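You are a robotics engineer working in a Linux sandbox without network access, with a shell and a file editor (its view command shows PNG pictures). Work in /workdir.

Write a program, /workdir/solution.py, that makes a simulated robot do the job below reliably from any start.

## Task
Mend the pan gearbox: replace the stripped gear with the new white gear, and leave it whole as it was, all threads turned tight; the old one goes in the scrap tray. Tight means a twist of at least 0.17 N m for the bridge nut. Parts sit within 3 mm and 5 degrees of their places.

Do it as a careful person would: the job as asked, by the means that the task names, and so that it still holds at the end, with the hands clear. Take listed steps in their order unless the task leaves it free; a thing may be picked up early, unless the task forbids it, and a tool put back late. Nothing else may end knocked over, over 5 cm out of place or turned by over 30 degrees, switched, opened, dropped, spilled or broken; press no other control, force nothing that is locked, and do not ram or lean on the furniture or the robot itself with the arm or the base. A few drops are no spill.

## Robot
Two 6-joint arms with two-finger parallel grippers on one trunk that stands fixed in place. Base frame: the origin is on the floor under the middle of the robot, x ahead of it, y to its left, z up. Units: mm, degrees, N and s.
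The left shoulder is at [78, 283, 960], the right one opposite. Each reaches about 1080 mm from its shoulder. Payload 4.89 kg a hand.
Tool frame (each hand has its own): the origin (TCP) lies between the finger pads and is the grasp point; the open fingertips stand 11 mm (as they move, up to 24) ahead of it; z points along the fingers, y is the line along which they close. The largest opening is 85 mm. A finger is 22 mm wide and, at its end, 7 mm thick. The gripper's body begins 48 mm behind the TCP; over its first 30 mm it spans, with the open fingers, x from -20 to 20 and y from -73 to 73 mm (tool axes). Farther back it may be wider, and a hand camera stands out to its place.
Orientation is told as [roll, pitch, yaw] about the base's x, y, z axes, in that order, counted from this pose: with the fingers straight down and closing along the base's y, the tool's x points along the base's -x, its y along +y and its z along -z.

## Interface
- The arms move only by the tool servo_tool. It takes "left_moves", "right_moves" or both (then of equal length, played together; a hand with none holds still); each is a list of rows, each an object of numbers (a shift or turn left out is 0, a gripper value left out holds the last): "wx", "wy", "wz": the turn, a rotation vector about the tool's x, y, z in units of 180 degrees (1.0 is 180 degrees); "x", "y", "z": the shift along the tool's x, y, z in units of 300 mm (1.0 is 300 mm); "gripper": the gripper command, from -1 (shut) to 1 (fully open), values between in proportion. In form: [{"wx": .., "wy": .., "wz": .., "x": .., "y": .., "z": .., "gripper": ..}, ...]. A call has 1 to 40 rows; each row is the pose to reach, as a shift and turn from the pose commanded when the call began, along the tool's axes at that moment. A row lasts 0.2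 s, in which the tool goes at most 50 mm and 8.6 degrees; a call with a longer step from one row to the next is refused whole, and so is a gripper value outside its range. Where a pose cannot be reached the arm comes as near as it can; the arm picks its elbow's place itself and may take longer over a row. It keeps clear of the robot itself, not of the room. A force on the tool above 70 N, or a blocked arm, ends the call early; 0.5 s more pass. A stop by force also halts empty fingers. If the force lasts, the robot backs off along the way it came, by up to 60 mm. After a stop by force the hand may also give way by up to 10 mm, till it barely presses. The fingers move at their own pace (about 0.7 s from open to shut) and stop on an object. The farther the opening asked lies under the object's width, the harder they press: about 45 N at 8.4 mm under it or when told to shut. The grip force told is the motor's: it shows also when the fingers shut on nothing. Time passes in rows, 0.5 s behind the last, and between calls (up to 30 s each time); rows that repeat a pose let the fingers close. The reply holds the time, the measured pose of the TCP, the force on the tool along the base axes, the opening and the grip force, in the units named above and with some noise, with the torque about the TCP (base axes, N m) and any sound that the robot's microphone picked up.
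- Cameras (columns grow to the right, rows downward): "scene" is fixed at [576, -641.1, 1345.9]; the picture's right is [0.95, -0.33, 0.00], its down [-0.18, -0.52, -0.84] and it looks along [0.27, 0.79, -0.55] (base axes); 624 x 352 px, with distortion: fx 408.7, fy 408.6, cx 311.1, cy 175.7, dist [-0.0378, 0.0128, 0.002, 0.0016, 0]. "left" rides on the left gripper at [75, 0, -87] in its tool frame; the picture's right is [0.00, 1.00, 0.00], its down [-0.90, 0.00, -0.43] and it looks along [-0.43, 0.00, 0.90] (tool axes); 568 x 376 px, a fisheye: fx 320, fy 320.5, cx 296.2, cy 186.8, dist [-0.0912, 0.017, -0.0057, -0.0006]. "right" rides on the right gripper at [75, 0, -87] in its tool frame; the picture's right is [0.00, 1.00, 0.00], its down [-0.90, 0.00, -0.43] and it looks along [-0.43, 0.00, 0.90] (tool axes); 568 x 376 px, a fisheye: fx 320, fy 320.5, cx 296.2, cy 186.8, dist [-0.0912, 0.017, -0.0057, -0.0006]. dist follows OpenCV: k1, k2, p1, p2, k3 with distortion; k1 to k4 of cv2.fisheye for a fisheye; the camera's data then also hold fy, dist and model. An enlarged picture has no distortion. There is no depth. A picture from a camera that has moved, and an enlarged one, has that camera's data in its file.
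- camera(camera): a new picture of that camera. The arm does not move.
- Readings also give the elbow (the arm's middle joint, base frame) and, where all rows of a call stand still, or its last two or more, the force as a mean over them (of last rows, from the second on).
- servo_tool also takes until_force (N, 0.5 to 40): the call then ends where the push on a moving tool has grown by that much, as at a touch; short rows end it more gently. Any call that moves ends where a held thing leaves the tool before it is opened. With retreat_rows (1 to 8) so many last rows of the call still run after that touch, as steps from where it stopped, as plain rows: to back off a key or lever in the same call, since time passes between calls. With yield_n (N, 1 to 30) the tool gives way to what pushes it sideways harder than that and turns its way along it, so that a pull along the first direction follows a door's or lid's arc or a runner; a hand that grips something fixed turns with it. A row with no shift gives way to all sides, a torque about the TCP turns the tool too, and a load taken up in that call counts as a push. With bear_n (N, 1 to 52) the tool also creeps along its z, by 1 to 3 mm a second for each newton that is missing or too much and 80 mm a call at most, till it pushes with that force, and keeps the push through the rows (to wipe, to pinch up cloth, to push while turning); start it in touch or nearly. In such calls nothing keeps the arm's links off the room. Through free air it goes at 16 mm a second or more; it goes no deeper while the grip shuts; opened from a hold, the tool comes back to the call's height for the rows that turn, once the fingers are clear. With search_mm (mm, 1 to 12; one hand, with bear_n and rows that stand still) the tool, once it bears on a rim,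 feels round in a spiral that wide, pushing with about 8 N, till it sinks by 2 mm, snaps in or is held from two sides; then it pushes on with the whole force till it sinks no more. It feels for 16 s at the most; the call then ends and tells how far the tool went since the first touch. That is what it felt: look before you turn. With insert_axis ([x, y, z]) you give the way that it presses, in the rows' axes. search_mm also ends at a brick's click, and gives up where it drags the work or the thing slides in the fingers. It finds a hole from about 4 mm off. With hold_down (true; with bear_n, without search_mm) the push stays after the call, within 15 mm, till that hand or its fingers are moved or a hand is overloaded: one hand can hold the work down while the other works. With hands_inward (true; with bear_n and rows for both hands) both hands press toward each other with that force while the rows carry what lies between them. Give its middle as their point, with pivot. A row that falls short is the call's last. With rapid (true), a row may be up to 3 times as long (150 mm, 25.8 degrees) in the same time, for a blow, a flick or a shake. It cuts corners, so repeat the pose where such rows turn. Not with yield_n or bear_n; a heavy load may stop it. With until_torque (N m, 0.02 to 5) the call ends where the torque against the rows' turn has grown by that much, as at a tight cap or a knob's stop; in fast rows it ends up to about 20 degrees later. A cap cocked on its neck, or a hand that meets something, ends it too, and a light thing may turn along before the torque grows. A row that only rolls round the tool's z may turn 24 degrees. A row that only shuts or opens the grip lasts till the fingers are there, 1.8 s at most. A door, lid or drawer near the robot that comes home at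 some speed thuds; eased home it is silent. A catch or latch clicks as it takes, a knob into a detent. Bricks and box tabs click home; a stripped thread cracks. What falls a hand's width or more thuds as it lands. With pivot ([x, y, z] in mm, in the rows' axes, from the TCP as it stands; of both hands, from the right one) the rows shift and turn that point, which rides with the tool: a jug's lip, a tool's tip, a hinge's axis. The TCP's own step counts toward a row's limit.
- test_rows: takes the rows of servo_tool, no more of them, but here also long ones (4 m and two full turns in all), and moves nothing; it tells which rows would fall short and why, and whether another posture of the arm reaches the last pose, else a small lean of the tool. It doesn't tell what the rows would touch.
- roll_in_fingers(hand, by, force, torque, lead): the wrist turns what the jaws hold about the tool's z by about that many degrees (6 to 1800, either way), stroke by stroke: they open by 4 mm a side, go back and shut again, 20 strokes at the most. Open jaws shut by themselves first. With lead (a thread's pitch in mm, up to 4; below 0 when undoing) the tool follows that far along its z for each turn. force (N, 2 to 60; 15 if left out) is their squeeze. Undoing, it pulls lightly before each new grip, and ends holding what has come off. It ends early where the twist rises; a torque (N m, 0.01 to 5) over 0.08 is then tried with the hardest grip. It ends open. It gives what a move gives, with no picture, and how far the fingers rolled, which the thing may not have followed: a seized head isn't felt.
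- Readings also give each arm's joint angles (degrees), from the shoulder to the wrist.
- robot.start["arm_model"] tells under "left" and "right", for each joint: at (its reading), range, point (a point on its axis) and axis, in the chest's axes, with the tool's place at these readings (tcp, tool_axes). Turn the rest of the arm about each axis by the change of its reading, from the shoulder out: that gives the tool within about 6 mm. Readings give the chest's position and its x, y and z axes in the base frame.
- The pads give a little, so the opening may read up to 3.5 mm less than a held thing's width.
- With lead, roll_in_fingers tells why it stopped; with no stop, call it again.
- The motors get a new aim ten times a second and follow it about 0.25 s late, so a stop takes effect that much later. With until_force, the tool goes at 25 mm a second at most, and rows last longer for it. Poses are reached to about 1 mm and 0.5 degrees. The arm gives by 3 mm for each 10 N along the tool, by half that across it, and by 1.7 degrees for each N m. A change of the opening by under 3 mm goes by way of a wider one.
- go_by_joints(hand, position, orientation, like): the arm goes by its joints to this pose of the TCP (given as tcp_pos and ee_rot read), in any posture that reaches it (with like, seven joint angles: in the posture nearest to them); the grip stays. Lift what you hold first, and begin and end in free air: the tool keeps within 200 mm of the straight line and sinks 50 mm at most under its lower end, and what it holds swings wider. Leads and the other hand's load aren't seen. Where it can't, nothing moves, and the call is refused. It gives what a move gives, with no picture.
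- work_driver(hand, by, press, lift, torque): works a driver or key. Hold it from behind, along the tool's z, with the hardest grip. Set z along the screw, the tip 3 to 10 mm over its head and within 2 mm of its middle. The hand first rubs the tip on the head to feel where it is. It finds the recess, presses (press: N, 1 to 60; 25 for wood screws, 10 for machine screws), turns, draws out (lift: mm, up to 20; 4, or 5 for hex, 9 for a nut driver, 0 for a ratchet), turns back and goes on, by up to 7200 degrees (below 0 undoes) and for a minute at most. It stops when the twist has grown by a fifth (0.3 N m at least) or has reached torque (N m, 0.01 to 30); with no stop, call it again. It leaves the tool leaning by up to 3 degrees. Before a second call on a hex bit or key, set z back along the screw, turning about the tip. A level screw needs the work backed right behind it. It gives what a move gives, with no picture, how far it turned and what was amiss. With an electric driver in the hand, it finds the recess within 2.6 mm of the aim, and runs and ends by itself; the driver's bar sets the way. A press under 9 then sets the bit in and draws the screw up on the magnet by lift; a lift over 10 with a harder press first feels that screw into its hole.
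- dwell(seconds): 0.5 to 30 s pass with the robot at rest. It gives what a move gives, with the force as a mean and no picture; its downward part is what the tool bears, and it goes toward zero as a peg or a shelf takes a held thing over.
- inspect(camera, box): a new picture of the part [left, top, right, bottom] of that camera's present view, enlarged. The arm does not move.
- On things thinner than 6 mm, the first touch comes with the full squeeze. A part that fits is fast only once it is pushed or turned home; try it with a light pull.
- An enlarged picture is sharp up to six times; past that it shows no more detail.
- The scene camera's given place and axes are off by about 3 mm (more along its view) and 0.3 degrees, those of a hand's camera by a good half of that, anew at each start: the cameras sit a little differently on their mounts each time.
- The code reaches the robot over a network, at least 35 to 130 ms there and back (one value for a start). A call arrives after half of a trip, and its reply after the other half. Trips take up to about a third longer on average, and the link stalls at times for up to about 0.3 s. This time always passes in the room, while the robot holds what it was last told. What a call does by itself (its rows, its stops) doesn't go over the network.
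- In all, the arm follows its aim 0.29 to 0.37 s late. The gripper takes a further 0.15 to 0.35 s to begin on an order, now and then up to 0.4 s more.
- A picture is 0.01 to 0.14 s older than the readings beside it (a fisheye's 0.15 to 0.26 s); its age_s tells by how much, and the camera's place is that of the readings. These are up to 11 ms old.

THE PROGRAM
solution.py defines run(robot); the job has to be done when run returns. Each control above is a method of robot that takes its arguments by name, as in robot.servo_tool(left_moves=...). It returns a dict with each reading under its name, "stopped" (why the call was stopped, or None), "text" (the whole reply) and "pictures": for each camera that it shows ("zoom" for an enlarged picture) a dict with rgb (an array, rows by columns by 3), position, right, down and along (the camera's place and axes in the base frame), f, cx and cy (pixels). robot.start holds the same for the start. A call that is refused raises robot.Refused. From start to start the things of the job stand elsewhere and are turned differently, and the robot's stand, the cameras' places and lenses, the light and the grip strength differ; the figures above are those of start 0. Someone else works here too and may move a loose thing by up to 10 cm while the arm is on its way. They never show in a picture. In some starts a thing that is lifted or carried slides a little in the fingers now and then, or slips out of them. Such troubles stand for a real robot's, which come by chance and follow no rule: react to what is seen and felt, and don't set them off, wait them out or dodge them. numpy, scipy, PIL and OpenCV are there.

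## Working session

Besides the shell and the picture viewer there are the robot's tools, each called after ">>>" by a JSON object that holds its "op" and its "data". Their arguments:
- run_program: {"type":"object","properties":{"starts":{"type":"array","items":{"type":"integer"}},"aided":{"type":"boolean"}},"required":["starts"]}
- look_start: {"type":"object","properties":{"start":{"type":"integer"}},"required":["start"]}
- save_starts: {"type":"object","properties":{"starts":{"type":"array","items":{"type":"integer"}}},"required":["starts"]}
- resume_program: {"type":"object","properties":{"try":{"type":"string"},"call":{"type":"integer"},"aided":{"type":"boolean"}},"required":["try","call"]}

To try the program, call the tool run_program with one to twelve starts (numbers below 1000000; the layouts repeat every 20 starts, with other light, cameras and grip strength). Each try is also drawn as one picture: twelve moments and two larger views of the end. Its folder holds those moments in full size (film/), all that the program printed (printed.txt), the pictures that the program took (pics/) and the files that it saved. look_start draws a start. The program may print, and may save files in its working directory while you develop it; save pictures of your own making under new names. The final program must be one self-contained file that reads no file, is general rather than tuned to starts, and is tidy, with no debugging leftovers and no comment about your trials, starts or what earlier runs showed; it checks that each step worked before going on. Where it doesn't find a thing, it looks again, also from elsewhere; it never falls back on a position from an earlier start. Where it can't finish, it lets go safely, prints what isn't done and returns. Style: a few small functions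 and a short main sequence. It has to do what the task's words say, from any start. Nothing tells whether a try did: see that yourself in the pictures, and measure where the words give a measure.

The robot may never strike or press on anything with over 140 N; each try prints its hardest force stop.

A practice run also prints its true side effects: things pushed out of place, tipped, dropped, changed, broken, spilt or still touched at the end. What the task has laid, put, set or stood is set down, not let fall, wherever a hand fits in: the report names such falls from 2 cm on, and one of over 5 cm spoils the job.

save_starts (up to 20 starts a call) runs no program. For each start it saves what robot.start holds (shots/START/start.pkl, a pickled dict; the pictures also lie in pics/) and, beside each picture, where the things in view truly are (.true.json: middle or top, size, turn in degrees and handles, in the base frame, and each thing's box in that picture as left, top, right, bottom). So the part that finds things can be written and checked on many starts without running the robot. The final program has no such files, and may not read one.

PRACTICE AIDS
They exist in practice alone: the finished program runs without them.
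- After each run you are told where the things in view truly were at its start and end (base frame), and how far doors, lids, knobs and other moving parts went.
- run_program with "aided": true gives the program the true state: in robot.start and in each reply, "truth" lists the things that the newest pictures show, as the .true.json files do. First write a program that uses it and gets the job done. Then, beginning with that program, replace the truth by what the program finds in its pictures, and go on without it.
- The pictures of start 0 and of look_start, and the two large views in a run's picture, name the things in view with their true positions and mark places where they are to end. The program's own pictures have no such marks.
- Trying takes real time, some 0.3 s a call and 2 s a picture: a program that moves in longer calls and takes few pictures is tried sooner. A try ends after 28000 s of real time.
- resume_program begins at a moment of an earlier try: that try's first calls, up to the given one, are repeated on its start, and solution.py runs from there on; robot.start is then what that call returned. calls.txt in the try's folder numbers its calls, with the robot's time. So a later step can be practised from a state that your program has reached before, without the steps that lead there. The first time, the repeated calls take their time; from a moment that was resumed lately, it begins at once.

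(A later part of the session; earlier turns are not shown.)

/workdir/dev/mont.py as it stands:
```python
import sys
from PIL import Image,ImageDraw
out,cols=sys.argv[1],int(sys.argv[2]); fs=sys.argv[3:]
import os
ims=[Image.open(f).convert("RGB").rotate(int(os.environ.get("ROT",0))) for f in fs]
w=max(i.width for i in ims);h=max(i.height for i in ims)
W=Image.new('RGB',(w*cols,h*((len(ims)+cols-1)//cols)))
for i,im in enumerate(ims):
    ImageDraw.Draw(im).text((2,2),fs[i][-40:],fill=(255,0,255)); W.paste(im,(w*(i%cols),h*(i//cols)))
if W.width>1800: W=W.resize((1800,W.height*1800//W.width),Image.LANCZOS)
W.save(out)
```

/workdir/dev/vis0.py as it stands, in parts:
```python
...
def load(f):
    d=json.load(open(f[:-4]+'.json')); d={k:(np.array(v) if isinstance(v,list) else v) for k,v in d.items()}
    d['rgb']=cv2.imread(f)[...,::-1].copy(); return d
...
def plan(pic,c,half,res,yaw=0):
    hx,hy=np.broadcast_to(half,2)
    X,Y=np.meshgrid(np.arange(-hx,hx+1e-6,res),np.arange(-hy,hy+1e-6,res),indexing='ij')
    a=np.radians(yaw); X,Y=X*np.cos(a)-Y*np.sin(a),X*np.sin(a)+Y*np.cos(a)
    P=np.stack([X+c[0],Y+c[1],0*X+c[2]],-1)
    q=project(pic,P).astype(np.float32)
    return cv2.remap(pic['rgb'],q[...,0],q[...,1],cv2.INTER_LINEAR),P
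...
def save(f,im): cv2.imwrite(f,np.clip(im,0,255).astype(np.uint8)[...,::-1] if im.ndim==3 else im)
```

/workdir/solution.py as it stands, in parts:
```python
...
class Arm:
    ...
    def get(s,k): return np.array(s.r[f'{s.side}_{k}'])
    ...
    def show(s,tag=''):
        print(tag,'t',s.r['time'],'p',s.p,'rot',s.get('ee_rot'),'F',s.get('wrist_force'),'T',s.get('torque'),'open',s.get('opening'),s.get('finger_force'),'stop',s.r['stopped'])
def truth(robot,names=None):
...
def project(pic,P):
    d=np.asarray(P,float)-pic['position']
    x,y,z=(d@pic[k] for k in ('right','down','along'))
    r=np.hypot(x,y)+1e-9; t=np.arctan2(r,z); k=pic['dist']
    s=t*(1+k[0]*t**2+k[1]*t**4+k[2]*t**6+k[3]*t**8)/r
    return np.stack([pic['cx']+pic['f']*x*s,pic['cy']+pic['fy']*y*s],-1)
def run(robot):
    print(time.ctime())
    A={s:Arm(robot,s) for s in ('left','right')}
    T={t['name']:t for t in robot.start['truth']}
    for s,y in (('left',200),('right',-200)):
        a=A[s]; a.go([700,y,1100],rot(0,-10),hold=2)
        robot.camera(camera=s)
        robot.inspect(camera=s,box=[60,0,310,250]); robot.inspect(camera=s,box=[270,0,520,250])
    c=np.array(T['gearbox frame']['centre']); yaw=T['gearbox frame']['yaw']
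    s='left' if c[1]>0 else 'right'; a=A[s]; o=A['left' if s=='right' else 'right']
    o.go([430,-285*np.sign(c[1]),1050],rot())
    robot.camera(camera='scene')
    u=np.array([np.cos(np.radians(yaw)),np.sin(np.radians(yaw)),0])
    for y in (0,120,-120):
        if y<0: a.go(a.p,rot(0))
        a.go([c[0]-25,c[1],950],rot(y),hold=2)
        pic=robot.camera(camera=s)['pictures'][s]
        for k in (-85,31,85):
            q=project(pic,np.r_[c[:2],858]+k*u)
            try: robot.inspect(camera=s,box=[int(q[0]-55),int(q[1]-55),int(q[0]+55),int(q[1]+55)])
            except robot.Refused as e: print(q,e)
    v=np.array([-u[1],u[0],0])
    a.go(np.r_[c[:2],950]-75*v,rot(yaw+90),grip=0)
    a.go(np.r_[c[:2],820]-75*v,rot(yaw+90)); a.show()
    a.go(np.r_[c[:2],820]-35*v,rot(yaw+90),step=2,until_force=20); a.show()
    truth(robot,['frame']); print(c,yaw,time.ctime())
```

```bash
cd /workdir; cat > dev/aided1.py <<'E'
from dataclasses import dataclass
import numpy as np, time
from scipy.spatial.transform import Rotation

BOARD = 749.0
TRAVEL = 872.0
UP = np.array([0.0, 0.0, 1.0])

@dataclass(eq=False)
class Part:
    name: str
    width: float
    height: float
    tip: float
    along: float
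    seat: float
    entry: float
    turn: float
    pose: np.ndarray = None

def heading(yaw):
    return np.array([np.cos(np.radians(yaw)), np.sin(np.radians(yaw)), 0.0])
def axes(angles):
    return Rotation.from_euler("xyz", angles, degrees=True).as_matrix() @ np.diag([-1.0, 1.0, -1.0])
def project(pic,P):
    d=np.asarray(P,float)-pic['position']
    x,y,z=(d@pic[k] for k in ('right','down','along'))
    r=np.hypot(x,y)+1e-9; t=np.arctan2(r,z); k=pic['dist']
    s=t*(1+k[0]*t**2+k[1]*t**4+k[2]*t**6+k[3]*t**8)/r
    return np.stack([pic['cx']+pic['f']*x*s,pic['cy']+pic['fy']*y*s],-1)

def tool_pose(part, foot, yaw, lean):
    angles = np.array([0.0, -lean, yaw])
    ahead = 57 * np.sqrt(1 - (part.width / 114 - 0.078) ** 2) - 33
    edge = foot[:3] + UP * (part.tip + 5 * np.sin(np.radians(lean)))
    return np.r_[edge - axes(angles) @ [min(6, 0.4 * lean), 0, ahead], angles]

class Arm:
    def __init__(self, robot, side):
        self.robot, self.side, self.reply = robot, side, robot.start
        self.sign = 1 if side == "left" else -1
        pic = robot.start['pictures'][side]; R = axes(self.pose[3:])
        self.lens = pic
        self.mount = R.T @ np.c_[pic['right'], pic['down'], pic['along'], pic['position'] - self.pose[:3]]
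    def read(self, key):
        return np.array(self.reply[f"{self.side}_{key}"])
    @property
    def pose(self):
        return np.r_[self.read("tcp_pos"), self.read("ee_rot")]
    def show(s, tag):
        print(f'{tag:12s}', s.side[0], s.reply['time'], s.pose, 'F', s.read('wrist_force'), 'T', s.read('torque'), s.read('opening'), s.read('finger_force'),
              [l[:150] for l in s.reply['text'].split('\n') if not l.startswith(('left', 'right', 'chest', 'time'))])
    def spare(self, pose):
        R = axes(pose[3:])
        wrist = pose[:3] - 242 * R[:, 2] - [60, 420 * self.sign, 960]
        way = np.degrees(np.arctan2(wrist[1], wrist[0]) + self.sign * np.arcsin(134 / np.hypot(*wrist[:2])))
        link = np.cross(R[:, 2], heading(way + 90))
        wrist = wrist - 100 * link / np.linalg.norm(link)
        if abs(pose[5] - way) > 162 or abs(pose[5]) > 172:
            return -1.0
        return 817 - np.hypot(wrist @ heading(way), wrist[2])
    def play(self, steps, origin=None, **options):
        origin = self.pose if origin is None else origin
        R, rows = axes(origin[3:]), []
        for pose, opening in steps:
            turn = Rotation.from_matrix(R.T @ axes(pose[3:])).as_rotvec() / np.pi
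            row = dict(zip(("x", "y", "z", "wx", "wy", "wz"), np.r_[R.T @ (pose - origin)[:3] / 300, turn].round(7).tolist()))
            rows.append(row if opening is None else dict(row, gripper=max(opening, 0) / 42.5 - 1))
        self.reply = self.robot.servo_tool(**{f"{self.side}_moves": rows}, **options)
        return not self.reply["stopped"]
    def move(self, goal, opening=None, step=45.0, rest=0, **options):
        way = goal - self.pose
        n = int(max(np.linalg.norm(way[:3]) / step, np.linalg.norm(way[3:]) / 8.3)) + 1
        if n + rest > 40:
            return self.move(goal - way / 2, opening, step, **options) and self.move(goal, opening, step, rest, **options)
        return self.play([(self.pose + way * min(i / n, 1), opening) for i in range(1, n + rest + 1)], **options)
    def settle(self, goal, within=0.5):
        for _ in range(4):
            miss = goal - self.pose
            if np.hypot(*miss[:2]) < within and abs(miss[2]) < 1 and abs(miss[3:]).max() < 0.3:
                break
            self.move(goal, rest=1); self.show('  settle')
    def grip(self, opening):
        self.play([(self.pose, opening)])
    def look(self, point, half):
        M = axes(self.pose[3:]) @ self.mount
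        cam = dict(self.lens, right=M[:, 0], down=M[:, 1], along=M[:, 2], position=self.pose[:3] + M[:, 3])
        q = project(cam, point[:3]); h = np.clip(320 * half / np.linalg.norm(point[:3] - cam['position']), 45, 187)
        q = np.clip(q, h, np.array([568, 376]) - h)
        return self.robot.inspect(camera=self.side, box=np.r_[q - h, q + h].round().astype(int).tolist())

def raised(pose, by):
    return pose + np.eye(len(pose))[2] * by

class Job:
    def __init__(self, robot):
        self.robot = robot
        self.arms = [Arm(robot, s) for s in ('left', 'right')]
        self.busy = set(self.arms)
        P = self.parts = dict(
            hub=Part('turntable hub', 34, 16, 3, 31, 845, 853, 45),
            nut0=Part('bridge nut', 25, 14, 2, -85, 844, 851, 15),
            nut1=Part('bridge nut', 25, 14, 2, 85, 844, 851, 15),
            bridge=Part('gearbox bridge', 30, 5, 0.7, 0, 839, 853, 360),
            output=Part('output gear', 48.5, 29, 1, 31, 824, 842, 60),
            black=Part('black gear', 48.5, 18, 1, -2.6, 815, 843, 60),
            collar=Part('spacer collar', 12.5, 15, 2, -36.2, 823.7, 843, 15),
            old=Part('stripped gear', 48.5, 18, 1, -36.2, 806, 843, 60),
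            white=Part('white gear', 48.5, 18, 1, -36.2, 806, 843, 60))
        self.arm = None
    def truth(self, reply, names):
        T = [t for t in reply['truth'] if t['name'] in names]
        print('      truth', [(t['name'], t.get('centre'), t['yaw'], t.get('tilt')) for t in T])
        return T
    def seat(self, part):
        return np.r_[(self.frame[:3] + part.along * heading(self.frame[3]))[:2], part.seat, self.frame[3]]
    def use(self, arm):
        for other in self.busy - {arm}:
            other.move(np.array([480, 285 * other.sign, 1000, 0, 0, 0.0]))
        self.busy = {arm} - {None}
    def survey(self):
        self.use(None)
        T = self.robot.start.get('truth', []) + self.robot.camera(camera='scene')['truth']
        for a in self.arms: T = T + self.robot.camera(camera=a.side)['truth']
        D = {t['name']: t for t in T}
        nuts = np.unique([t['centre'] for t in T if t['name'] == 'bridge nut'], axis=0)
        nuts = nuts[np.argsort(-nuts[:, 1])]
        pts = [(-85, nuts[0]), (85, nuts[1]), (0, D['gearbox frame']['centre']), (31, D['turntable hub']['centre']), (-2.6, D['black gear']['centre']), (-36.2, D['stripped gear']['centre'])]
        u = np.array([p[0] for p in pts]); Q = np.array([p[1] for p in pts])
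        d, c = np.polyfit(u, Q, 1)
        self.frame = np.r_[c[:2], BOARD, np.degrees(np.arctan2(d[1], d[0]))]
        print('frame', self.frame)
        for p in self.parts.values(): p.pose = self.seat(p)
        w = D['white gear']; self.parts['white'].pose = np.r_[w['centre'][:2], w['centre'][2] - 9, w['yaw']]
        self.tray = np.r_[D['scrap']['top'], D['scrap']['yaw']]
        b = D['gearbox project board']
        self.spots = np.array([np.r_[b['centre'][:2], BOARD] + heading(b['yaw']) * u + heading(b['yaw'] + 90) * v
                               for u in range(-310, 311, 10) for v in range(-110, 111, 10) if not (abs(u) < 125 and v < -5)])
        self.board = b
    def free_spot(self, part, arms, lean=0):
        def gap(S):
            d = S - self.frame[:3]; u = d @ heading(self.frame[3])
            g = [np.linalg.norm(d - np.clip(u, -85, 85)[:, None] * heading(self.frame[3]), axis=1) - 110, np.linalg.norm((S - self.tray[:3])[:, :2], axis=1) - 110]
            for o in self.parts.values():
                if o is not part and o.pose[2] < 780:
                    for k in ((-85, -40, 0, 40, 85) if o is self.parts['bridge'] else (0,)):
                        g.append(np.linalg.norm((S - o.pose[:3] - k * heading(o.pose[3]))[:, :2], axis=1) - o.width / 2 - part.width / 2 - 25)
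            d = S - self.board['centre']
            g += [330 - abs(d @ heading(self.board['yaw'])), 130 - abs(d @ heading(self.board['yaw'] + 90))]
            return np.min(g, axis=0)
        S = self.spots; ok = gap(S) > 0
        if part is self.parts['bridge']:
            for k in (-85, -40, 40, 85): ok &= gap(S + k * heading(0)) > -10
        S = S[ok]
        for s in S[np.argsort(np.linalg.norm(S - part.pose[:3], axis=1))]:
            if all(a.spare(tool_pose(part, np.r_[s[:2], TRAVEL], 0, 0)) > 10 for a in arms):
                return np.r_[s, 0.0]
    def best_grip(self, part, pose, yaws, arms=None, leans=(0, 15, 30)):
        for lean in leans:
            for yaw in yaws:
                yaw = (yaw + 180) % 360 - 180
                for arm in sorted(arms or self.arms, key=lambda a: a not in self.busy):
                    if arm.spare(tool_pose(part, np.r_[pose[:2], TRAVEL], yaw, lean)) > 4:
                        return arm, yaw, lean
    def seat_grip(self, part):
        f = self.frame[3]
        if part.name == 'gearbox bridge': yaws = [f, f + 180]
        elif part.width > 40 or part.width < 15: yaws = [f + k + d for d in (0, 15, -15, 30, -30) for k in (0, 180)]
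        else: yaws = [0, 30, -30]
        return self.best_grip(part, self.seat(part), yaws)
    def hover(self, arm, part, pose, yaw, lean, opening=None):
        self.use(arm)
        arm.move(tool_pose(part, np.r_[pose[:2], TRAVEL], yaw, lean), opening, rest=1)
    def pick(self, part, arm, yaw, lean):
        print('== pick', part.name, part.pose, arm.side, yaw, lean, round(time.time() - T0))
        self.hover(arm, part, part.pose, yaw, lean, part.width + 14)
        goal = tool_pose(part, part.pose, yaw, lean)
        above = raised(goal, min(part.height + 10, TRAVEL - part.pose[2]))
        arm.move(above, step=30, rest=2)
        self.truth(arm.look(raised(part.pose, part.height / 2), 120 if part.turn == 360 else 45), [part.name])
        arm.settle(above)
        arm.move(goal, step=4, rest=1, until_force=6); arm.show('down')
        arm.settle(goal, 0.7)
        arm.grip(part.width - 12); arm.show('grip')
        self.offset = axes(goal[3:]).T @ (arm.pose - goal)[:3] * [1, 0, 1]
        print('      offset', self.offset.round(2))
    def lift(self, part, arm, yaw, lean):
        if part.pose[2] > 790:
            arm.move(raised(arm.pose, part.entry + 3 - part.pose[2]), step=4, until_force=25); arm.show('drawn')
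        self.hover(arm, part, part.pose, yaw, lean); arm.show('lifted')
    def held(self, part, pose, yaw, lean):
        goal = tool_pose(part, pose, yaw, lean)
        return goal + np.r_[axes(goal[3:]) @ self.offset, 0, 0, 0]
    def set_down(self, part, pose, arm, yaw, lean):
        self.hover(arm, part, pose, yaw, lean)
        goal = self.held(part, pose, yaw, lean)
        arm.move(raised(goal, 8), step=30, rest=1)
        arm.move(raised(goal, -4), step=2, until_force=3); arm.show('set'); print('      dz', (arm.pose - goal).round(1))
        self.release(part, pose, arm, yaw, lean)
    def release(self, part, pose, arm, yaw, lean):
        arm.grip(part.width + 12)
        part.pose = pose
        self.hover(arm, part, pose, yaw, lean)
    def insert(self, part, arm, yaw, lean, error=(0, 0)):
        seat = self.seat(part)
        self.hover(arm, part, seat, yaw, lean)
        self.truth(self.robot.camera(camera=arm.side), ['gearbox frame'])
        goal = self.held(part, seat, yaw, lean); goal[:2] += error
        above = raised(goal, part.entry + 4 - part.seat)
        arm.move(above, rest=1); arm.settle(above)
        self.truth(arm.look(np.r_[seat[:2], part.entry + 4 + part.height / 2], 100 if part.turn == 360 else 38), [part.name])
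        arm.move(raised(goal, -4), step=2, until_force=4); arm.show('insert'); print('      d', (arm.pose - goal).round(1))
        if part.name == 'bridge nut':
            return
        if arm.pose[2] - goal[2] > 1.2:
            arm.play([(arm.pose, None)] * 3, bear_n=10, search_mm=3); arm.show('search'); print('      d', (arm.pose - goal).round(1))
        if part.name == 'turntable hub':
            arm.move(raised(arm.pose, -10), step=1.5, until_force=20); arm.show('press'); print('      d', (arm.pose - goal).round(1))
            arm.move(raised(arm.pose, 1.2), rest=2); arm.show('tug')
    def sweep(self, part, arm, lean):
        foot = raised(self.seat(part), 12)
        ok = [y for y in range(-170, 171, 5) if arm.spare(tool_pose(part, foot, y, lean)) > 4]
        return min(ok), max(ok)
    def stroke(self, part, arm, lean, z, a, b, regrip, pull, was):
        at = lambda yaw, dz: tool_pose(part, np.r_[self.seat(part)[:2], z + dz], yaw, lean)
        n = int(abs(b - a) / (8.3 if lean else 23.5)) + 1
        wide, shut = part.width + 9, part.width - 12
        steps = []
        if regrip:
            steps += [(at(b, 0), None), (at(b, 0), wide)] + [(at(y, 0), None) for y in np.linspace(b, a, n + 1)[1:]] + [(at(a, 0), shut)]
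        steps += [(at(y, (y - a) / 360), None) for y in np.linspace(a, b, n + 1)[1:]]
        steps += [(at(b, (b - a) / 360 + pull), None)] * 2
        ok = arm.play(steps, origin=at(b if regrip else a, was))
        arm.show(f'stroke {z:.1f}')
        return z + (b - a) / 360
    def unscrew(self, part):
        arm, _, lean = self.seat_grip(part)
        a, b = self.sweep(part, arm, lean)
        self.pick(part, arm, a, lean)
        z = part.seat
        for i in range(int(9 * 360 / (b - a))):
            z = self.stroke(part, arm, lean, z, a, b, i > 0, 2, 2 * (i > 0))
            if arm.read('wrist_force')[2] > -2:
                if arm.move(raised(arm.pose, 5), step=2, until_force=5): break
        self.lift(part, arm, b, lean) if not lean else arm.move(raised(arm.pose, 5))
        if lean: self.hover(arm, part, part.pose, (a + b) / 2, lean)
        return arm, lean
    def take_off(self, part):
        if part.name == 'bridge nut':
            arm, lean = self.unscrew(part); yaw = 0
        else:
            arm, yaw, lean = self.seat_grip(part)
            self.pick(part, arm, yaw, lean); self.lift(part, arm, yaw, lean)
        self.truth(self.robot.camera(camera=arm.side), ['gearbox frame', part.name])
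        spot = self.free_spot(part, self.arms if part is self.parts['old'] else [arm])
        if part.turn == 360:
            spot[3] = part.pose[3] - yaw; yaw = 0
        else: spot[3] = part.pose[3]
        self.set_down(part, spot, arm, yaw, lean)
    def carry(self, part, goal, arms=None):
        for lean in (0, 15, 30):
            for arm in self.arms:
                g = self.best_grip(part, part.pose, [0, 30, -30], [arm], [lean]); h = self.best_grip(part, goal, [0, 30, -30], [arm], [lean])
                if g and h:
                    self.pick(part, *g); self.lift(part, *g); goal[3] = part.pose[3] + h[1] - g[1]
                    return self.set_down(part, goal, *h)
    def put_on(self, part):
        arm, yaw, lean = self.seat_grip(part)
        yaws = [part.pose[3] + yaw - self.frame[3]] if part.turn == 360 else [0, 30, -30]
        if part.turn == 360 and not self.best_grip(part, part.pose, yaws, [arm], [lean]):
            yaw = yaw % 360 - 180; yaws = [yaws[0] + 180]
        if not self.best_grip(part, part.pose, yaws, [arm], [lean]):
            self.carry(part, self.free_spot(part, self.arms))
        g = self.best_grip(part, part.pose, yaws, [arm], [lean])
        self.pick(part, *g); self.lift(part, *g)
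        if part.name == 'bridge nut':
            b, a = self.sweep(part, arm, lean)
            self.insert(part, arm, a - (10 if lean else 0), lean)
            a0 = a - (10 if lean else 0)
            z = arm.pose[2] - self.held(part, self.seat(part), a, lean)[2] + part.seat
            arm.move(raised(arm.pose, -1.2), rest=1); arm.show('preload')
            z = self.stroke(part, arm, lean, z, a0, b, False, 0, 0)
            arm.move(raised(arm.pose, 3), rest=2); arm.show('tug')
            self.truth(self.robot.camera(camera=arm.side), [part.name])
            was = 1.8
            while z - (a - b) / 360 > part.seat + 0.9:
                z = self.stroke(part, arm, lean, z, a, b, True, 0, was); was = 0
            self.truth(self.robot.camera(camera=arm.side), [part.name])
            at = lambda yaw, dz=0: tool_pose(part, np.r_[self.seat(part)[:2], z + dz], yaw, lean)
            for i in range(12):
                arm.grip(34); n = int((a - b) / (8.3 if lean else 23.5)) + 1
                arm.play([(at(y), None) for y in np.linspace(b, a, n + 1)[1:]] + [(at(a), 21)], origin=at(b)); arm.show('regrip')
                ok = arm.play([(at(y, (y - a) / 360), None) for y in np.linspace(a, b, int((a - b) / 8.4) + 2)[1:]], origin=at(a), until_torque=0.12); arm.show('slow')
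                z += (arm.pose[5] - a) / 360
                if not ok: break
            self.truth(self.robot.camera(camera=arm.side), [part.name, 'gearbox frame'])
            for i in range(6):
                y = arm.pose[5]
                arm.play([(at(y - 2), None)] * 3, origin=at(y)); arm.show('tighten')
                if abs(arm.read('torque')[2]) > 0.25: break
            yaw = arm.pose[5]
        else:
            self.insert(part, arm, yaw, lean)
        self.release(part, self.seat(part), arm, yaw, lean)
        self.truth(arm.look(raised(part.pose, part.height / 2), 120 if part.turn == 360 else 45), [part.name, 'gearbox frame'])

def run(robot):
    global T0; T0 = time.time()
    np.set_printoptions(suppress=True, precision=2, linewidth=200)
    job = Job(robot); P = job.parts
    job.survey()
    for k in ('hub', 'nut1', 'nut0', 'bridge', 'output', 'black', 'collar', 'old'):
        job.take_off(P[k])
    job.carry(P['old'], job.tray.copy())
    for k in ('white', 'collar', 'black', 'output', 'bridge', 'nut0', 'nut1', 'hub'):
        job.put_on(P[k])
    job.use(None)
    print('done', time.time() - T0)
E
cp dev/aided1.py solution.py
```

```text
(no output)
```

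>>> {"op": "run_program", "data": {"starts": [17,6,15,18], "aided": true}}

```text
start 17: the program crashed; ended at 226 s after 86 calls; force stops 0; side effects: gb bridge is still touched; picture: runs/007_start17/film.png
truly, at the start (base frame, mm): gearbox frame middle [793.0, 4.0, 800.0], turned -93.0 degrees; white gear middle [922.0, -198.0, 758.0], turned -127.0 degrees; black gear middle [794.0, 7.0, 824.0], turned -93.0 degrees; output gear middle [792.0, -27.0, 838.0], turned -93.0 degrees; gearbox bridge middle [793.0, 4.0, 842.0], turned -93.0 degrees; bridge nut middle [798.0, 89.0, 851.0], turned -93.0 degrees; bridge nut middle [789.0, -81.0, 851.0], turned -93.0 degrees; turntable hub middle [792.0, -27.0, 853.0], turned -93.0 degrees; stripped gear middle [795.0, 40.0, 815.0], turned -93.0 degrees; scrap top [860.0, 202.0, 753.0], turned -91.0 degrees; gearbox project board middle [789.0, -51.0, 748.0], turned -91.0 degrees; scrap tray middle [860.0, 202.0, 759.0], turned -91.0 degrees
truly, at the end (base frame, mm): gearbox frame middle [793.0, 4.0, 800.0], turned -93.0 degrees; white gear middle [922.0, -198.0, 758.0], turned -127.0 degrees; spacer collar middle [795.0, 41.0, 831.0], turned -93.0 degrees; black gear middle [793.0, 7.0, 824.0], turned -93.0 degrees; output gear middle [791.0, -26.0, 838.0], turned -93.0 degrees; gearbox bridge middle [793.0, 3.0, 875.0], turned -92.0 degrees; bridge nut middle [722.0, 171.0, 756.0], turned 165.0 degrees; bridge nut middle [716.0, -180.0, 756.0], turned 48.0 degrees; turntable hub middle [680.0, 82.0, 757.0], turned -93.0 degrees; stripped gear middle [795.0, 41.0, 815.0], turned -93.0 degrees; scrap top [860.0, 202.0, 753.0], turned -91.0 degrees; gearbox project board middle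 [789.0, -51.0, 748.0], turned -91.0 degrees; scrap tray middle [860.0, 202.0, 759.0], turned -91.0 degrees; leaflet middle [1135.0, -36.0, 873.0], turned -93.0 degrees
 F [ 0.7 -0.2 -4.2] T [-0.02 -0.02  0.02] 24.7 36.6 []
stroke 847.5 l 177.5 [796.5  89.4 871.9   0.   -0.1 144.9] F [-1.7 -0.7 -2.8] T [ 0.   -0.04  0.01] 23.9 37.1 []
stroke 848.4 l 186.1 [796.8  89.2 874.1   0.   -0.1 145. ] F [-0.8 -1.   0. ] T [-0.01  0.   -0.04] 25.0 36.8 []
stroke 849.2 l 196.1 [796.9  89.7 875.1   0.    0.  145.3] F [-1.3 -0.5 -0.4] T [0.02 0.01 0.02] 24.2 37.4 []
drawn        l 198.9 [797.2  89.6 890.    0.    0.  145.2] F [ 0.  -0.6 -0.2] T [-0.03 -0.01 -0.03] 24.2 37.1 []
lifted       l 200.0 [798.2  89.1 898.7   0.    0.  144.7] F [ 0.3  0.  -1. ] T [ 0.   -0.02 -0.04] 24.2 36.9 []
      truth [('gearbox frame', [793.0, 4.0, 800.0], -93.0, 0), ('bridge nut', [799.0, 89.0, 883.0], -50.0, 0), ('bridge nut', [716.0, -180.0, 756.0], 48.0, 0)]
set          l 208.5 [722.5 171.  773.6   0.   -0.2  -0.3] F [-0.3 -0.4 -0.8] T [-0.02 -0.04  0.01] 24.2 37.2 []
      dz [-0.4  0.8 -1.8  0.  -0.2 -0.3]
== pick gearbox bridge [793.43   4.03 839.   -92.97] left -92.97019189816157 0 452
      truth [('gearbox bridge', [793.0, 4.0, 842.0], -93.0, 0)]
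  settle     l 217.7 [793.5   3.8 877.1  -0.1   0.  -92.7] F [-0.3 -0.2 -0.5] T [-0.02 -0.02  0.03] 44.0 0.1 []
down         l 219.4 [795.2   3.2 862.2   0.3  -0.2 -92.7] F [ 0.9  0.1 -1. ] T [0.01 0.04 0.  ] 44.0 0.1 []
  settle     l 220.6 [792.4   4.3 863.1  -0.2   0.  -93.2] F [-0.6  0.9 -0.6] T [-0.02  0.   -0.01] 44.0 0.0 []
  settle     l 221.8 [793.5   3.4 861.9  -0.2   0.  -93.2] F [ 0.1  1.  -0.6] T [0.02 0.   0.01] 44.0 0.0 []
grip         l 223.4 [793.5   3.5 862.   -0.2   0.  -93.2] F [-0.5  0.   0. ] T [-0.04  0.    0.  ] 29.8 36.4 []
      offset [-0.53  0.    0.71]
drawn        l 225.1 [793.8   3.1 878.4  -0.2   0.  -93.2] F [-0.1  1.1 -0.3] T [ 0.02 -0.02  0.02] 29.8 37.2 []
lifted       l 226.3 [793.2   2.1 895.8   0.3  -0.2 -92.7] F [ 0.8 -0.3 -1.1] T [0.02 0.01 0.01] 29.8 37.1 []
      truth [('gearbox frame', [793.0, 4.0, 800.0], -93.0, 0), ('gearbox bridge', [793.0, 3.0, 876.0], -92.0, 1)]
Traceback (most recent call last):
  File "solution.py", line 313, in run
    job.take_off(P[k])
    ~~~~~~~~~~~~^^^^^^
  File "solution.py", line 257, in take_off
    spot[3] = part.pose[3] - yaw; yaw = 0
    ~~~~^^^
TypeError: 'NoneType' object does not support item assignment

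start 6: the program crashed; ended at 4 s after 5 calls; force stops 0; side effects: none; picture: runs/007_start6/film.png
truly, at the start (base frame, mm): gearbox frame middle [799.0, 47.0, 800.0], turned -56.0 degrees; white gear middle [818.0, -253.0, 758.0], turned 69.0 degrees; black gear middle [797.0, 49.0, 824.0], turned -56.0 degrees; output gear middle [817.0, 21.0, 838.0], turned -56.0 degrees; gearbox bridge middle [799.0, 47.0, 842.0], turned -56.0 degrees; bridge nut middle [751.0, 117.0, 851.0], turned -56.0 degrees; bridge nut middle [847.0, -24.0, 851.0], turned -56.0 degrees; turntable hub middle [817.0, 21.0, 853.0], turned -56.0 degrees; stripped gear middle [778.0, 77.0, 815.0], turned -56.0 degrees; scrap top [848.0, 260.0, 753.0], turned -92.0 degrees; scrap tray middle [848.0, 260.0, 759.0], turned -92.0 degrees
truly, at the end (base frame, mm): gearbox frame middle [799.0, 47.0, 800.0], turned -56.0 degrees; white gear middle [818.0, -253.0, 758.0], turned 69.0 degrees; black gear middle [797.0, 49.0, 824.0], turned -56.0 degrees; output gear middle [817.0, 21.0, 838.0], turned -56.0 degrees; gearbox bridge middle [799.0, 47.0, 842.0], turned -56.0 degrees; bridge nut middle [751.0, 117.0, 851.0], turned -56.0 degrees; bridge nut middle [847.0, -24.0, 851.0], turned -56.0 degrees; turntable hub middle [817.0, 21.0, 853.0], turned -56.0 degrees; stripped gear middle [778.0, 77.0, 815.0], turned -56.0 degrees; scrap top [848.0, 260.0, 753.0], turned -92.0 degrees; scrap tray middle [848.0, 260.0, 759.0], turned -92.0 degrees
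frame [798.9   46.75 749.   -55.67]
Traceback (most recent call last):
  File "solution.py", line 311, in run
    job.survey()
    ~~~~~~~~~~^^
  File "solution.py", line 136, in survey
    b = D['gearbox project board']
        ~^^^^^^^^^^^^^^^^^^^^^^^^^
KeyError: 'gearbox project board'

start 15: the program crashed; ended at 3 s after 5 calls; force stops 0; side effects: none; picture: runs/007_start15/film.png
truly, at the start (base frame, mm): gearbox frame middle [860.0, -62.0, 800.0], turned -120.0 degrees; white gear middle [919.0, -279.0, 758.0], turned 14.0 degrees; black gear middle [861.0, -60.0, 824.0], turned -120.0 degrees; output gear middle [844.0, -89.0, 838.0], turned -120.0 degrees; gearbox bridge middle [860.0, -62.0, 842.0], turned -120.0 degrees; bridge nut middle [903.0, 11.0, 851.0], turned -120.0 degrees; bridge nut middle [817.0, -136.0, 851.0], turned -120.0 degrees; turntable hub middle [844.0, -89.0, 853.0], turned -120.0 degrees; stripped gear middle [878.0, -31.0, 815.0], turned -120.0 degrees; scrap top [836.0, 149.0, 753.0], turned 57.0 degrees; scrap tray middle [836.0, 149.0, 759.0], turned 57.0 degrees
truly, at the end (base frame, mm): gearbox frame middle [860.0, -62.0, 800.0], turned -120.0 degrees; white gear middle [919.0, -279.0, 758.0], turned 14.0 degrees; black gear middle [861.0, -60.0, 824.0], turned -120.0 degrees; output gear middle [844.0, -89.0, 838.0], turned -120.0 degrees; gearbox bridge middle [860.0, -62.0, 842.0], turned -120.0 degrees; bridge nut middle [903.0, 11.0, 851.0], turned -120.0 degrees; bridge nut middle [817.0, -136.0, 851.0], turned -120.0 degrees; turntable hub middle [844.0, -89.0, 853.0], turned -120.0 degrees; stripped gear middle [878.0, -31.0, 815.0], turned -120.0 degrees; scrap top [836.0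, 149.0, 753.0], turned 57.0 degrees
frame [ 859.84  -62.29  749.   -120.33]
Traceback (most recent call last):
  File "solution.py", line 311, in run
    job.survey()
    ~~~~~~~~~~^^
  File "solution.py", line 136, in survey
    b = D['gearbox project board']
        ~^^^^^^^^^^^^^^^^^^^^^^^^^
KeyError: 'gearbox project board'

start 18: the program crashed; ended at 4 s after 5 calls; force stops 0; side effects: none; picture: runs/007_start18/film.png
truly, at the start (base frame, mm): gearbox frame middle [818.0, -138.0, 800.0], turned -45.0 degrees; white gear middle [881.0, -344.0, 758.0], turned -124.0 degrees; black gear middle [816.0, -136.0, 824.0], turned -45.0 degrees; output gear middle [840.0, -160.0, 838.0], turned -45.0 degrees; gearbox bridge middle [818.0, -138.0, 842.0], turned -45.0 degrees; bridge nut middle [758.0, -78.0, 851.0], turned -45.0 degrees; bridge nut middle [878.0, -198.0, 851.0], turned -45.0 degrees; turntable hub middle [840.0, -160.0, 853.0], turned -45.0 degrees; stripped gear middle [793.0, -112.0, 815.0], turned -45.0 degrees; scrap top [865.0, 61.0, 753.0], turned 71.0 degrees; scrap tray middle [865.0, 61.0, 759.0], turned 71.0 degrees
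truly, at the end (base frame, mm): gearbox frame middle [818.0, -138.0, 800.0], turned -45.0 degrees; white gear middle [881.0, -344.0, 758.0], turned -124.0 degrees; spacer collar middle [793.0, -112.0, 831.0], turned -45.0 degrees; black gear middle [816.0, -136.0, 824.0], turned -45.0 degrees; output gear middle [840.0, -160.0, 838.0], turned -45.0 degrees; gearbox bridge middle [818.0, -138.0, 842.0], turned -45.0 degrees; bridge nut middle [758.0, -78.0, 851.0], turned -45.0 degrees; bridge nut middle [878.0, -198.0, 851.0], turned -45.0 degrees; turntable hub middle [840.0, -160.0, 853.0], turned -45.0 degrees; stripped gear middle [793.0, -112.0, 815.0], turned -45.0 degrees; scrap top [865.0, 61.0, 753.0], turned 71.0 degrees
frame [ 818.08 -137.92  749.    -45.08]
Traceback (most recent call last):
  File "solution.py", line 311, in run
    job.survey()
    ~~~~~~~~~~^^
  File "solution.py", line 136, in survey
    b = D['gearbox project board']
        ~^^^^^^^^^^^^^^^^^^^^^^^^^
KeyError: 'gearbox project board'
```

```bash
cd /workdir; head -48 runs/007_start17/printed.txt | cut -c1-170; python3 dev/mont.py /tmp/m.png 4 $(ls runs/007_start17/pics/*.png | tail -n +4)
```

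```text
frame [793.43   4.03 749.   -92.97]
== pick turntable hub [791.83 -26.92 845.   -92.97] left 0 0 11
      truth [('turntable hub', [792.0, -27.0, 853.0], -93.0, 0)]
  settle     l 9.8 [792.2 -26.4 897.    0.    0.    0. ] F [-0.2 -0.1 -0.7] T [-0.03  0.02  0.03] 48.4 0.0 []
  settle     l 10.9 [792.2 -26.3 896.9   0.    0.    0. ] F [ 0.2 -0.3 -0.6] T [ 0.01 -0.01  0.05] 48.4 0.0 []
  settle     l 12.2 [791.6 -27.3 897.    0.    0.    0. ] F [0.1 0.6 0.4] T [-0.01 -0.02  0.01] 48.4 0.1 []
down         l 14.5 [792.1 -26.6 871.2   0.    0.    0. ] F [-0.5  0.8  0.2] T [ 0.01 -0.01  0.  ] 48.4 0.1 []
grip         l 16.1 [792.1 -26.7 871.3   0.    0.    0. ] F [ 0.1 -0.9 -0.8] T [ 0.01 -0.03 -0.01] 33.8 35.7 []
      offset [-0.27  0.   -0.7 ]
drawn        l 17.5 [792.  -26.3 882.    0.    0.    0. ] F [-1.  -0.6 -0.6] T [ 0.01 -0.01  0.02] 33.8 36.0 ['heard: pop']
lifted       l 18.6 [790.7 -25.8 897.9   0.    0.    0. ] F [-0.1 -0.4 -0.3] T [-0.01  0.    0.  ] 33.8 36.4 []
      truth [('gearbox frame', [793.0, 4.0, 800.0], -93.0, 0), ('turntable hub', [790.0, -26.0, 880.0], -93.0, 0)]
set          l 24.4 [680.4  81.7 774.7   0.    0.    0. ] F [-0.2 -0.6  1. ] T [-0.02  0.02  0.  ] 33.8 36.3 ["stopped in row 7 (left hand): the force on the tool changed
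      dz [-1.2  0.8 -0.6  0.   0.   0. ]
== pick bridge nut [789.03 -80.85 844.   -92.97] left -170 0 47
      truth [('bridge nut', [798.0, 89.0, 851.0], -93.0, 0), ('bridge nut', [789.0, -81.0, 851.0], -93.0, 0)]
down         l 36.9 [ 789.9  -80.3  869.2   -0.1   -0.2 -169.7] F [ 0.1 -0.8  0.2] T [ 0.01  0.01 -0.05] 39.5 0.0 []
  settle     l 38.1 [ 789.2  -81.2  869.4    0.2    0.2 -170.2] F [-0.4 -0.2  0.3] T [0.   0.   0.01] 39.5 0.1 []
grip         l 39.5 [ 789.2  -80.9  869.5    0.1    0.2 -170.2] F [1.3 0.8 0.2] T [ 0.1  -0.09 -0.01] 24.5 36.7 []
      offset [ 0.16  0.   -0.07]
stroke 844.0 l 43.2 [789.2 -81.3 870.2   0.    0.  135.2] F [ 4.  -2.8 -6.7] T [-0.05 -0.04 -0.02] 24.0 36.4 []
stroke 844.8 l 51.6 [789.  -81.  871.3  -0.1   0.1 134.9] F [-0.8 -2.1 -2.6] T [ 0.02 -0.06  0.01] 24.3 36.5 []
stroke 845.7 l 60.0 [788.9 -81.  872.4  -0.1   0.1 134.9] F [-0.5 -2.5 -3.7] T [-0.02 -0.05  0.01] 24.7 36.9 []
stroke 846.5 l 68.4 [787.9 -80.3 873.3  -0.1  -0.3 135.1] F [-2.2  2.2 -1. ] T [ 0.01  0.03 -0.02] 24.7 37.0 []
stroke 847.4 l 78.1 [789.3 -81.3 872.4   0.    0.  135. ] F [-0.8 -2.6 -2.2] T [ 0.02  0.01 -0.03] 24.7 36.8 []
stroke 848.2 l 86.3 [788.8 -80.9 873.5  -0.2   0.2 135.2] F [ 3.5 -1.7 -0.6] T [-0.06 -0.07 -0.04] 24.3 35.8 []
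stroke 849.1 l 95.7 [788.8 -80.7 873.2   0.   -0.1 135.1] F [-4.6 -0.5 -0.9] T [-0.04 -0.11 -0.03] 24.3 36.6 []
stroke 849.9 l 105.2 [788.6 -81.2 873.7  -0.2   0.1 134.7] F [-0.8  0.5 -0.6] T [0.03 0.01 0.  ] 24.3 36.4 []
drawn        l 108.0 [789.2 -80.3 888.3  -0.2   0.1 134.6] F [-0.4 -0.6 -1. ] T [ 0.02 -0.01  0.04] 24.3 36.2 []
lifted       l 109.2 [789.1 -80.7 898.2  -0.2   0.1 135.1] F [ 0.2  0.1 -1. ] T [-0.02  0.    0.02] 24.3 36.0 []
      truth [('gearbox frame', [793.0, 4.0, 800.0], -93.0, 0), ('bridge nut', [798.0, 89.0, 851.0], -93.0, 0), ('bridge nut', [789.0, -80.0, 885.0], -173.0, 0)]
set          l 117.8 [ 716.4 -180.   773.     0.    -0.1   -0.2] F [-0.2 -0.3  0.8] T [-0.02 -0.02  0.02] 24.3 36.3 ["stopped in row 7 (left hand): the force on the tool 
      dz [-0.2 -0.2 -1.5  0.  -0.1 -0.2]
== pick bridge nut [797.84  88.92 844.   -92.97] left -170 0 256
      truth [('bridge nut', [798.0, 89.0, 851.0], -93.0, 0), ('bridge nut', [716.0, -180.0, 756.0], 48.0, 0)]
  settle     l 128.8 [ 796.7   88.8  894.7    0.     0.2 -169.8] F [0.3 0.7 0.5] T [-0.02  0.03 -0.01] 39.2 0.0 []
  settle     l 130.0 [ 798.1   89.3  893.5    0.     0.2 -169.8] F [-0.6 -0.4  0.2] T [ 0.    0.   -0.04] 39.2 0.1 []
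down         l 132.3 [ 798.9   88.9  867.    -0.3   -0.2 -170.4] F [ 0.6 -0.2 -0.4] T [-0.02 -0.01 -0.01] 39.2 0.0 []
  settle     l 133.5 [ 797.6   88.5  869.2    0.4   -0.1 -169.9] F [-0.3  0.5  0.3] T [ 0.02  0.01 -0.02] 39.2 0.1 []
  settle     l 134.7 [ 797.8   89.2  870.3    0.     0.2 -169.9] F [0.8 0.4 0.6] T [-0.02 -0.01  0.01] 39.2 0.2 []
grip         l 136.0 [ 797.8   89.   870.4    0.     0.2 -169.9] F [ 0.3 -0.5 -0.4] T [0.04 0.   0.  ] 24.5 36.9 []
      offset [-0.02 -0.   -0.97]
stroke 844.0 l 140.0 [797.9  88.8 871.1   0.    0.1 145.2] F [ 4.7 -1.9 -3.4] T [-0.05 -0.04  0.  ] 23.9 36.9 []
stroke 844.9 l 148.8 [796.7  89.4 872.4  -0.1  -0.2 145.1] F [ 0.4  2.7 -1.4] T [-0.02 -0.07  0.01] 24.8 36.8 []
stroke 845.8 l 159.1 [797.   89.2 871.9  -0.2   0.1 145. ] F [ 5.  -0.4 -1.5] T [ 0.01 -0.03 -0.04] 23.9 36.6 []
stroke 846.6 l 168.9 [796.8  89.2 871.4   0.   -0.1 145.1] F [ 0.7 -0.2 -4.2] T [-0.02 -0.02  0.02] 24.7 36.6 []
stroke 847.5 l 177.5 [796.5  89.4 871.9   0.   -0.1 144.9] F [-1.7 -0.7 -2.8] T [ 0.   -0.04  0.01] 23.9 37.1 []
stroke 848.4 l 186.1 [796.8  89.2 874.1   0.   -0.1 145. ] F [-0.8 -1.   0. ] T [-0.01  0.   -0.04] 25.0 36.8 []
```

View /tmp/m.png

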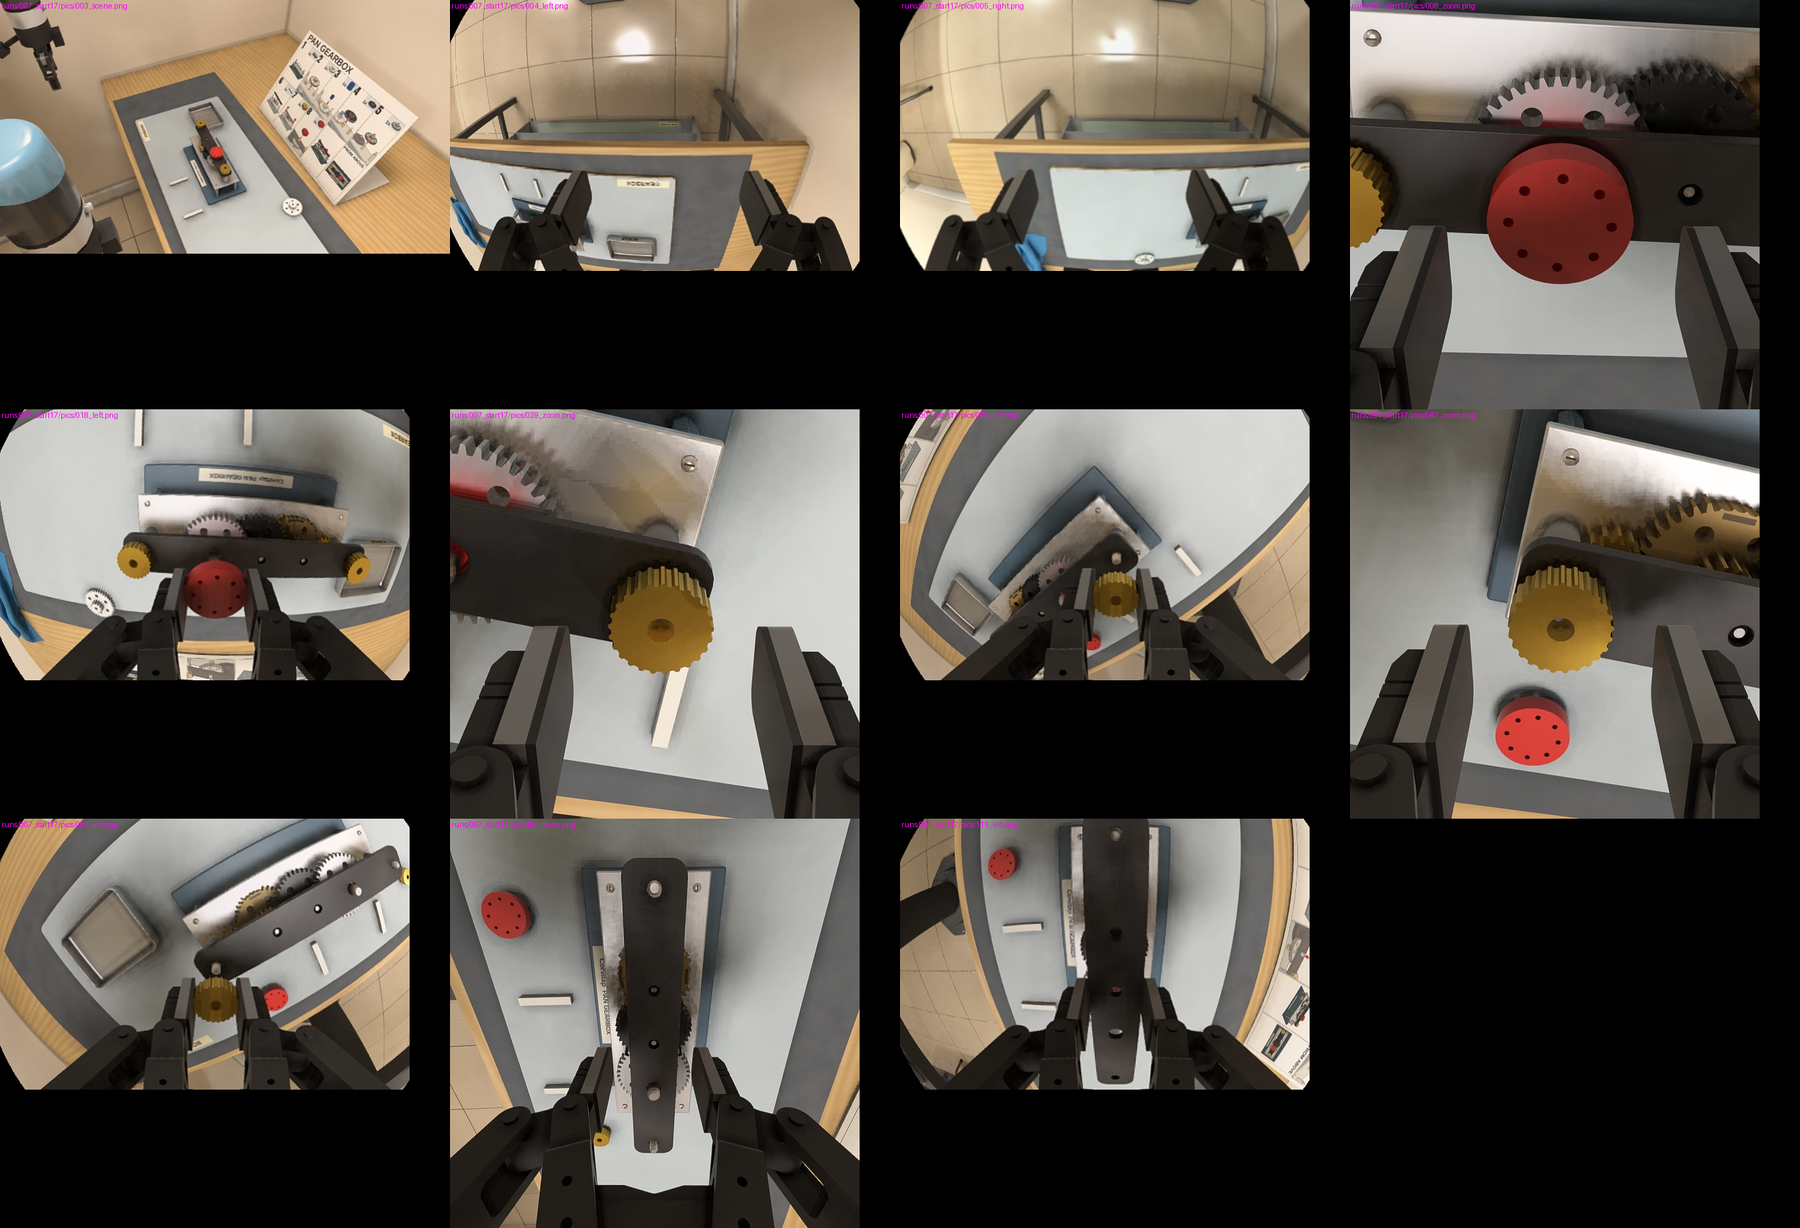

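```bash
cd /workdir; cat > /tmp/a.py <<'E'
import sys; sys.path.insert(0,'dev')
from vis0 import *
from scipy import ndimage as ni
rows=[]
for s in [0,2,4,6,11,12,13,14]:
    free=0;ims=[]
    for f in ['002_left','006_right']:
        p=load(f'runs/006_start{s}/pics/{f}.png')
        im,P=plan(p,[860,0,749],(280,560),2)
        L=np.log(cv2.GaussianBlur(im.astype(np.float32),(0,0),1.0)+10)
        g=np.hypot(*np.gradient(L,axis=(0,1))).max(-1)
        lab,n=ni.label(ni.binary_opening(g<0.02,iterations=2))
        k=1+np.argmax(ni.sum(im[...,2].astype(float)**3,lab,range(1,n+1)))
        free=free|(lab==k); ims.append(im)
    im=np.concatenate([ims[1][:,:280],ims[0][:,280:]],1)
    im[free>0]=im[free>0]*[0.6,1,0.6]
    rows.append(im[::-1,::-1])
save('/tmp/m.png',np.concatenate([np.concatenate(rows[i:i+2],1) for i in range(0,8,2)]))
E
python3 /tmp/a.py
```

```text
(no output)
```

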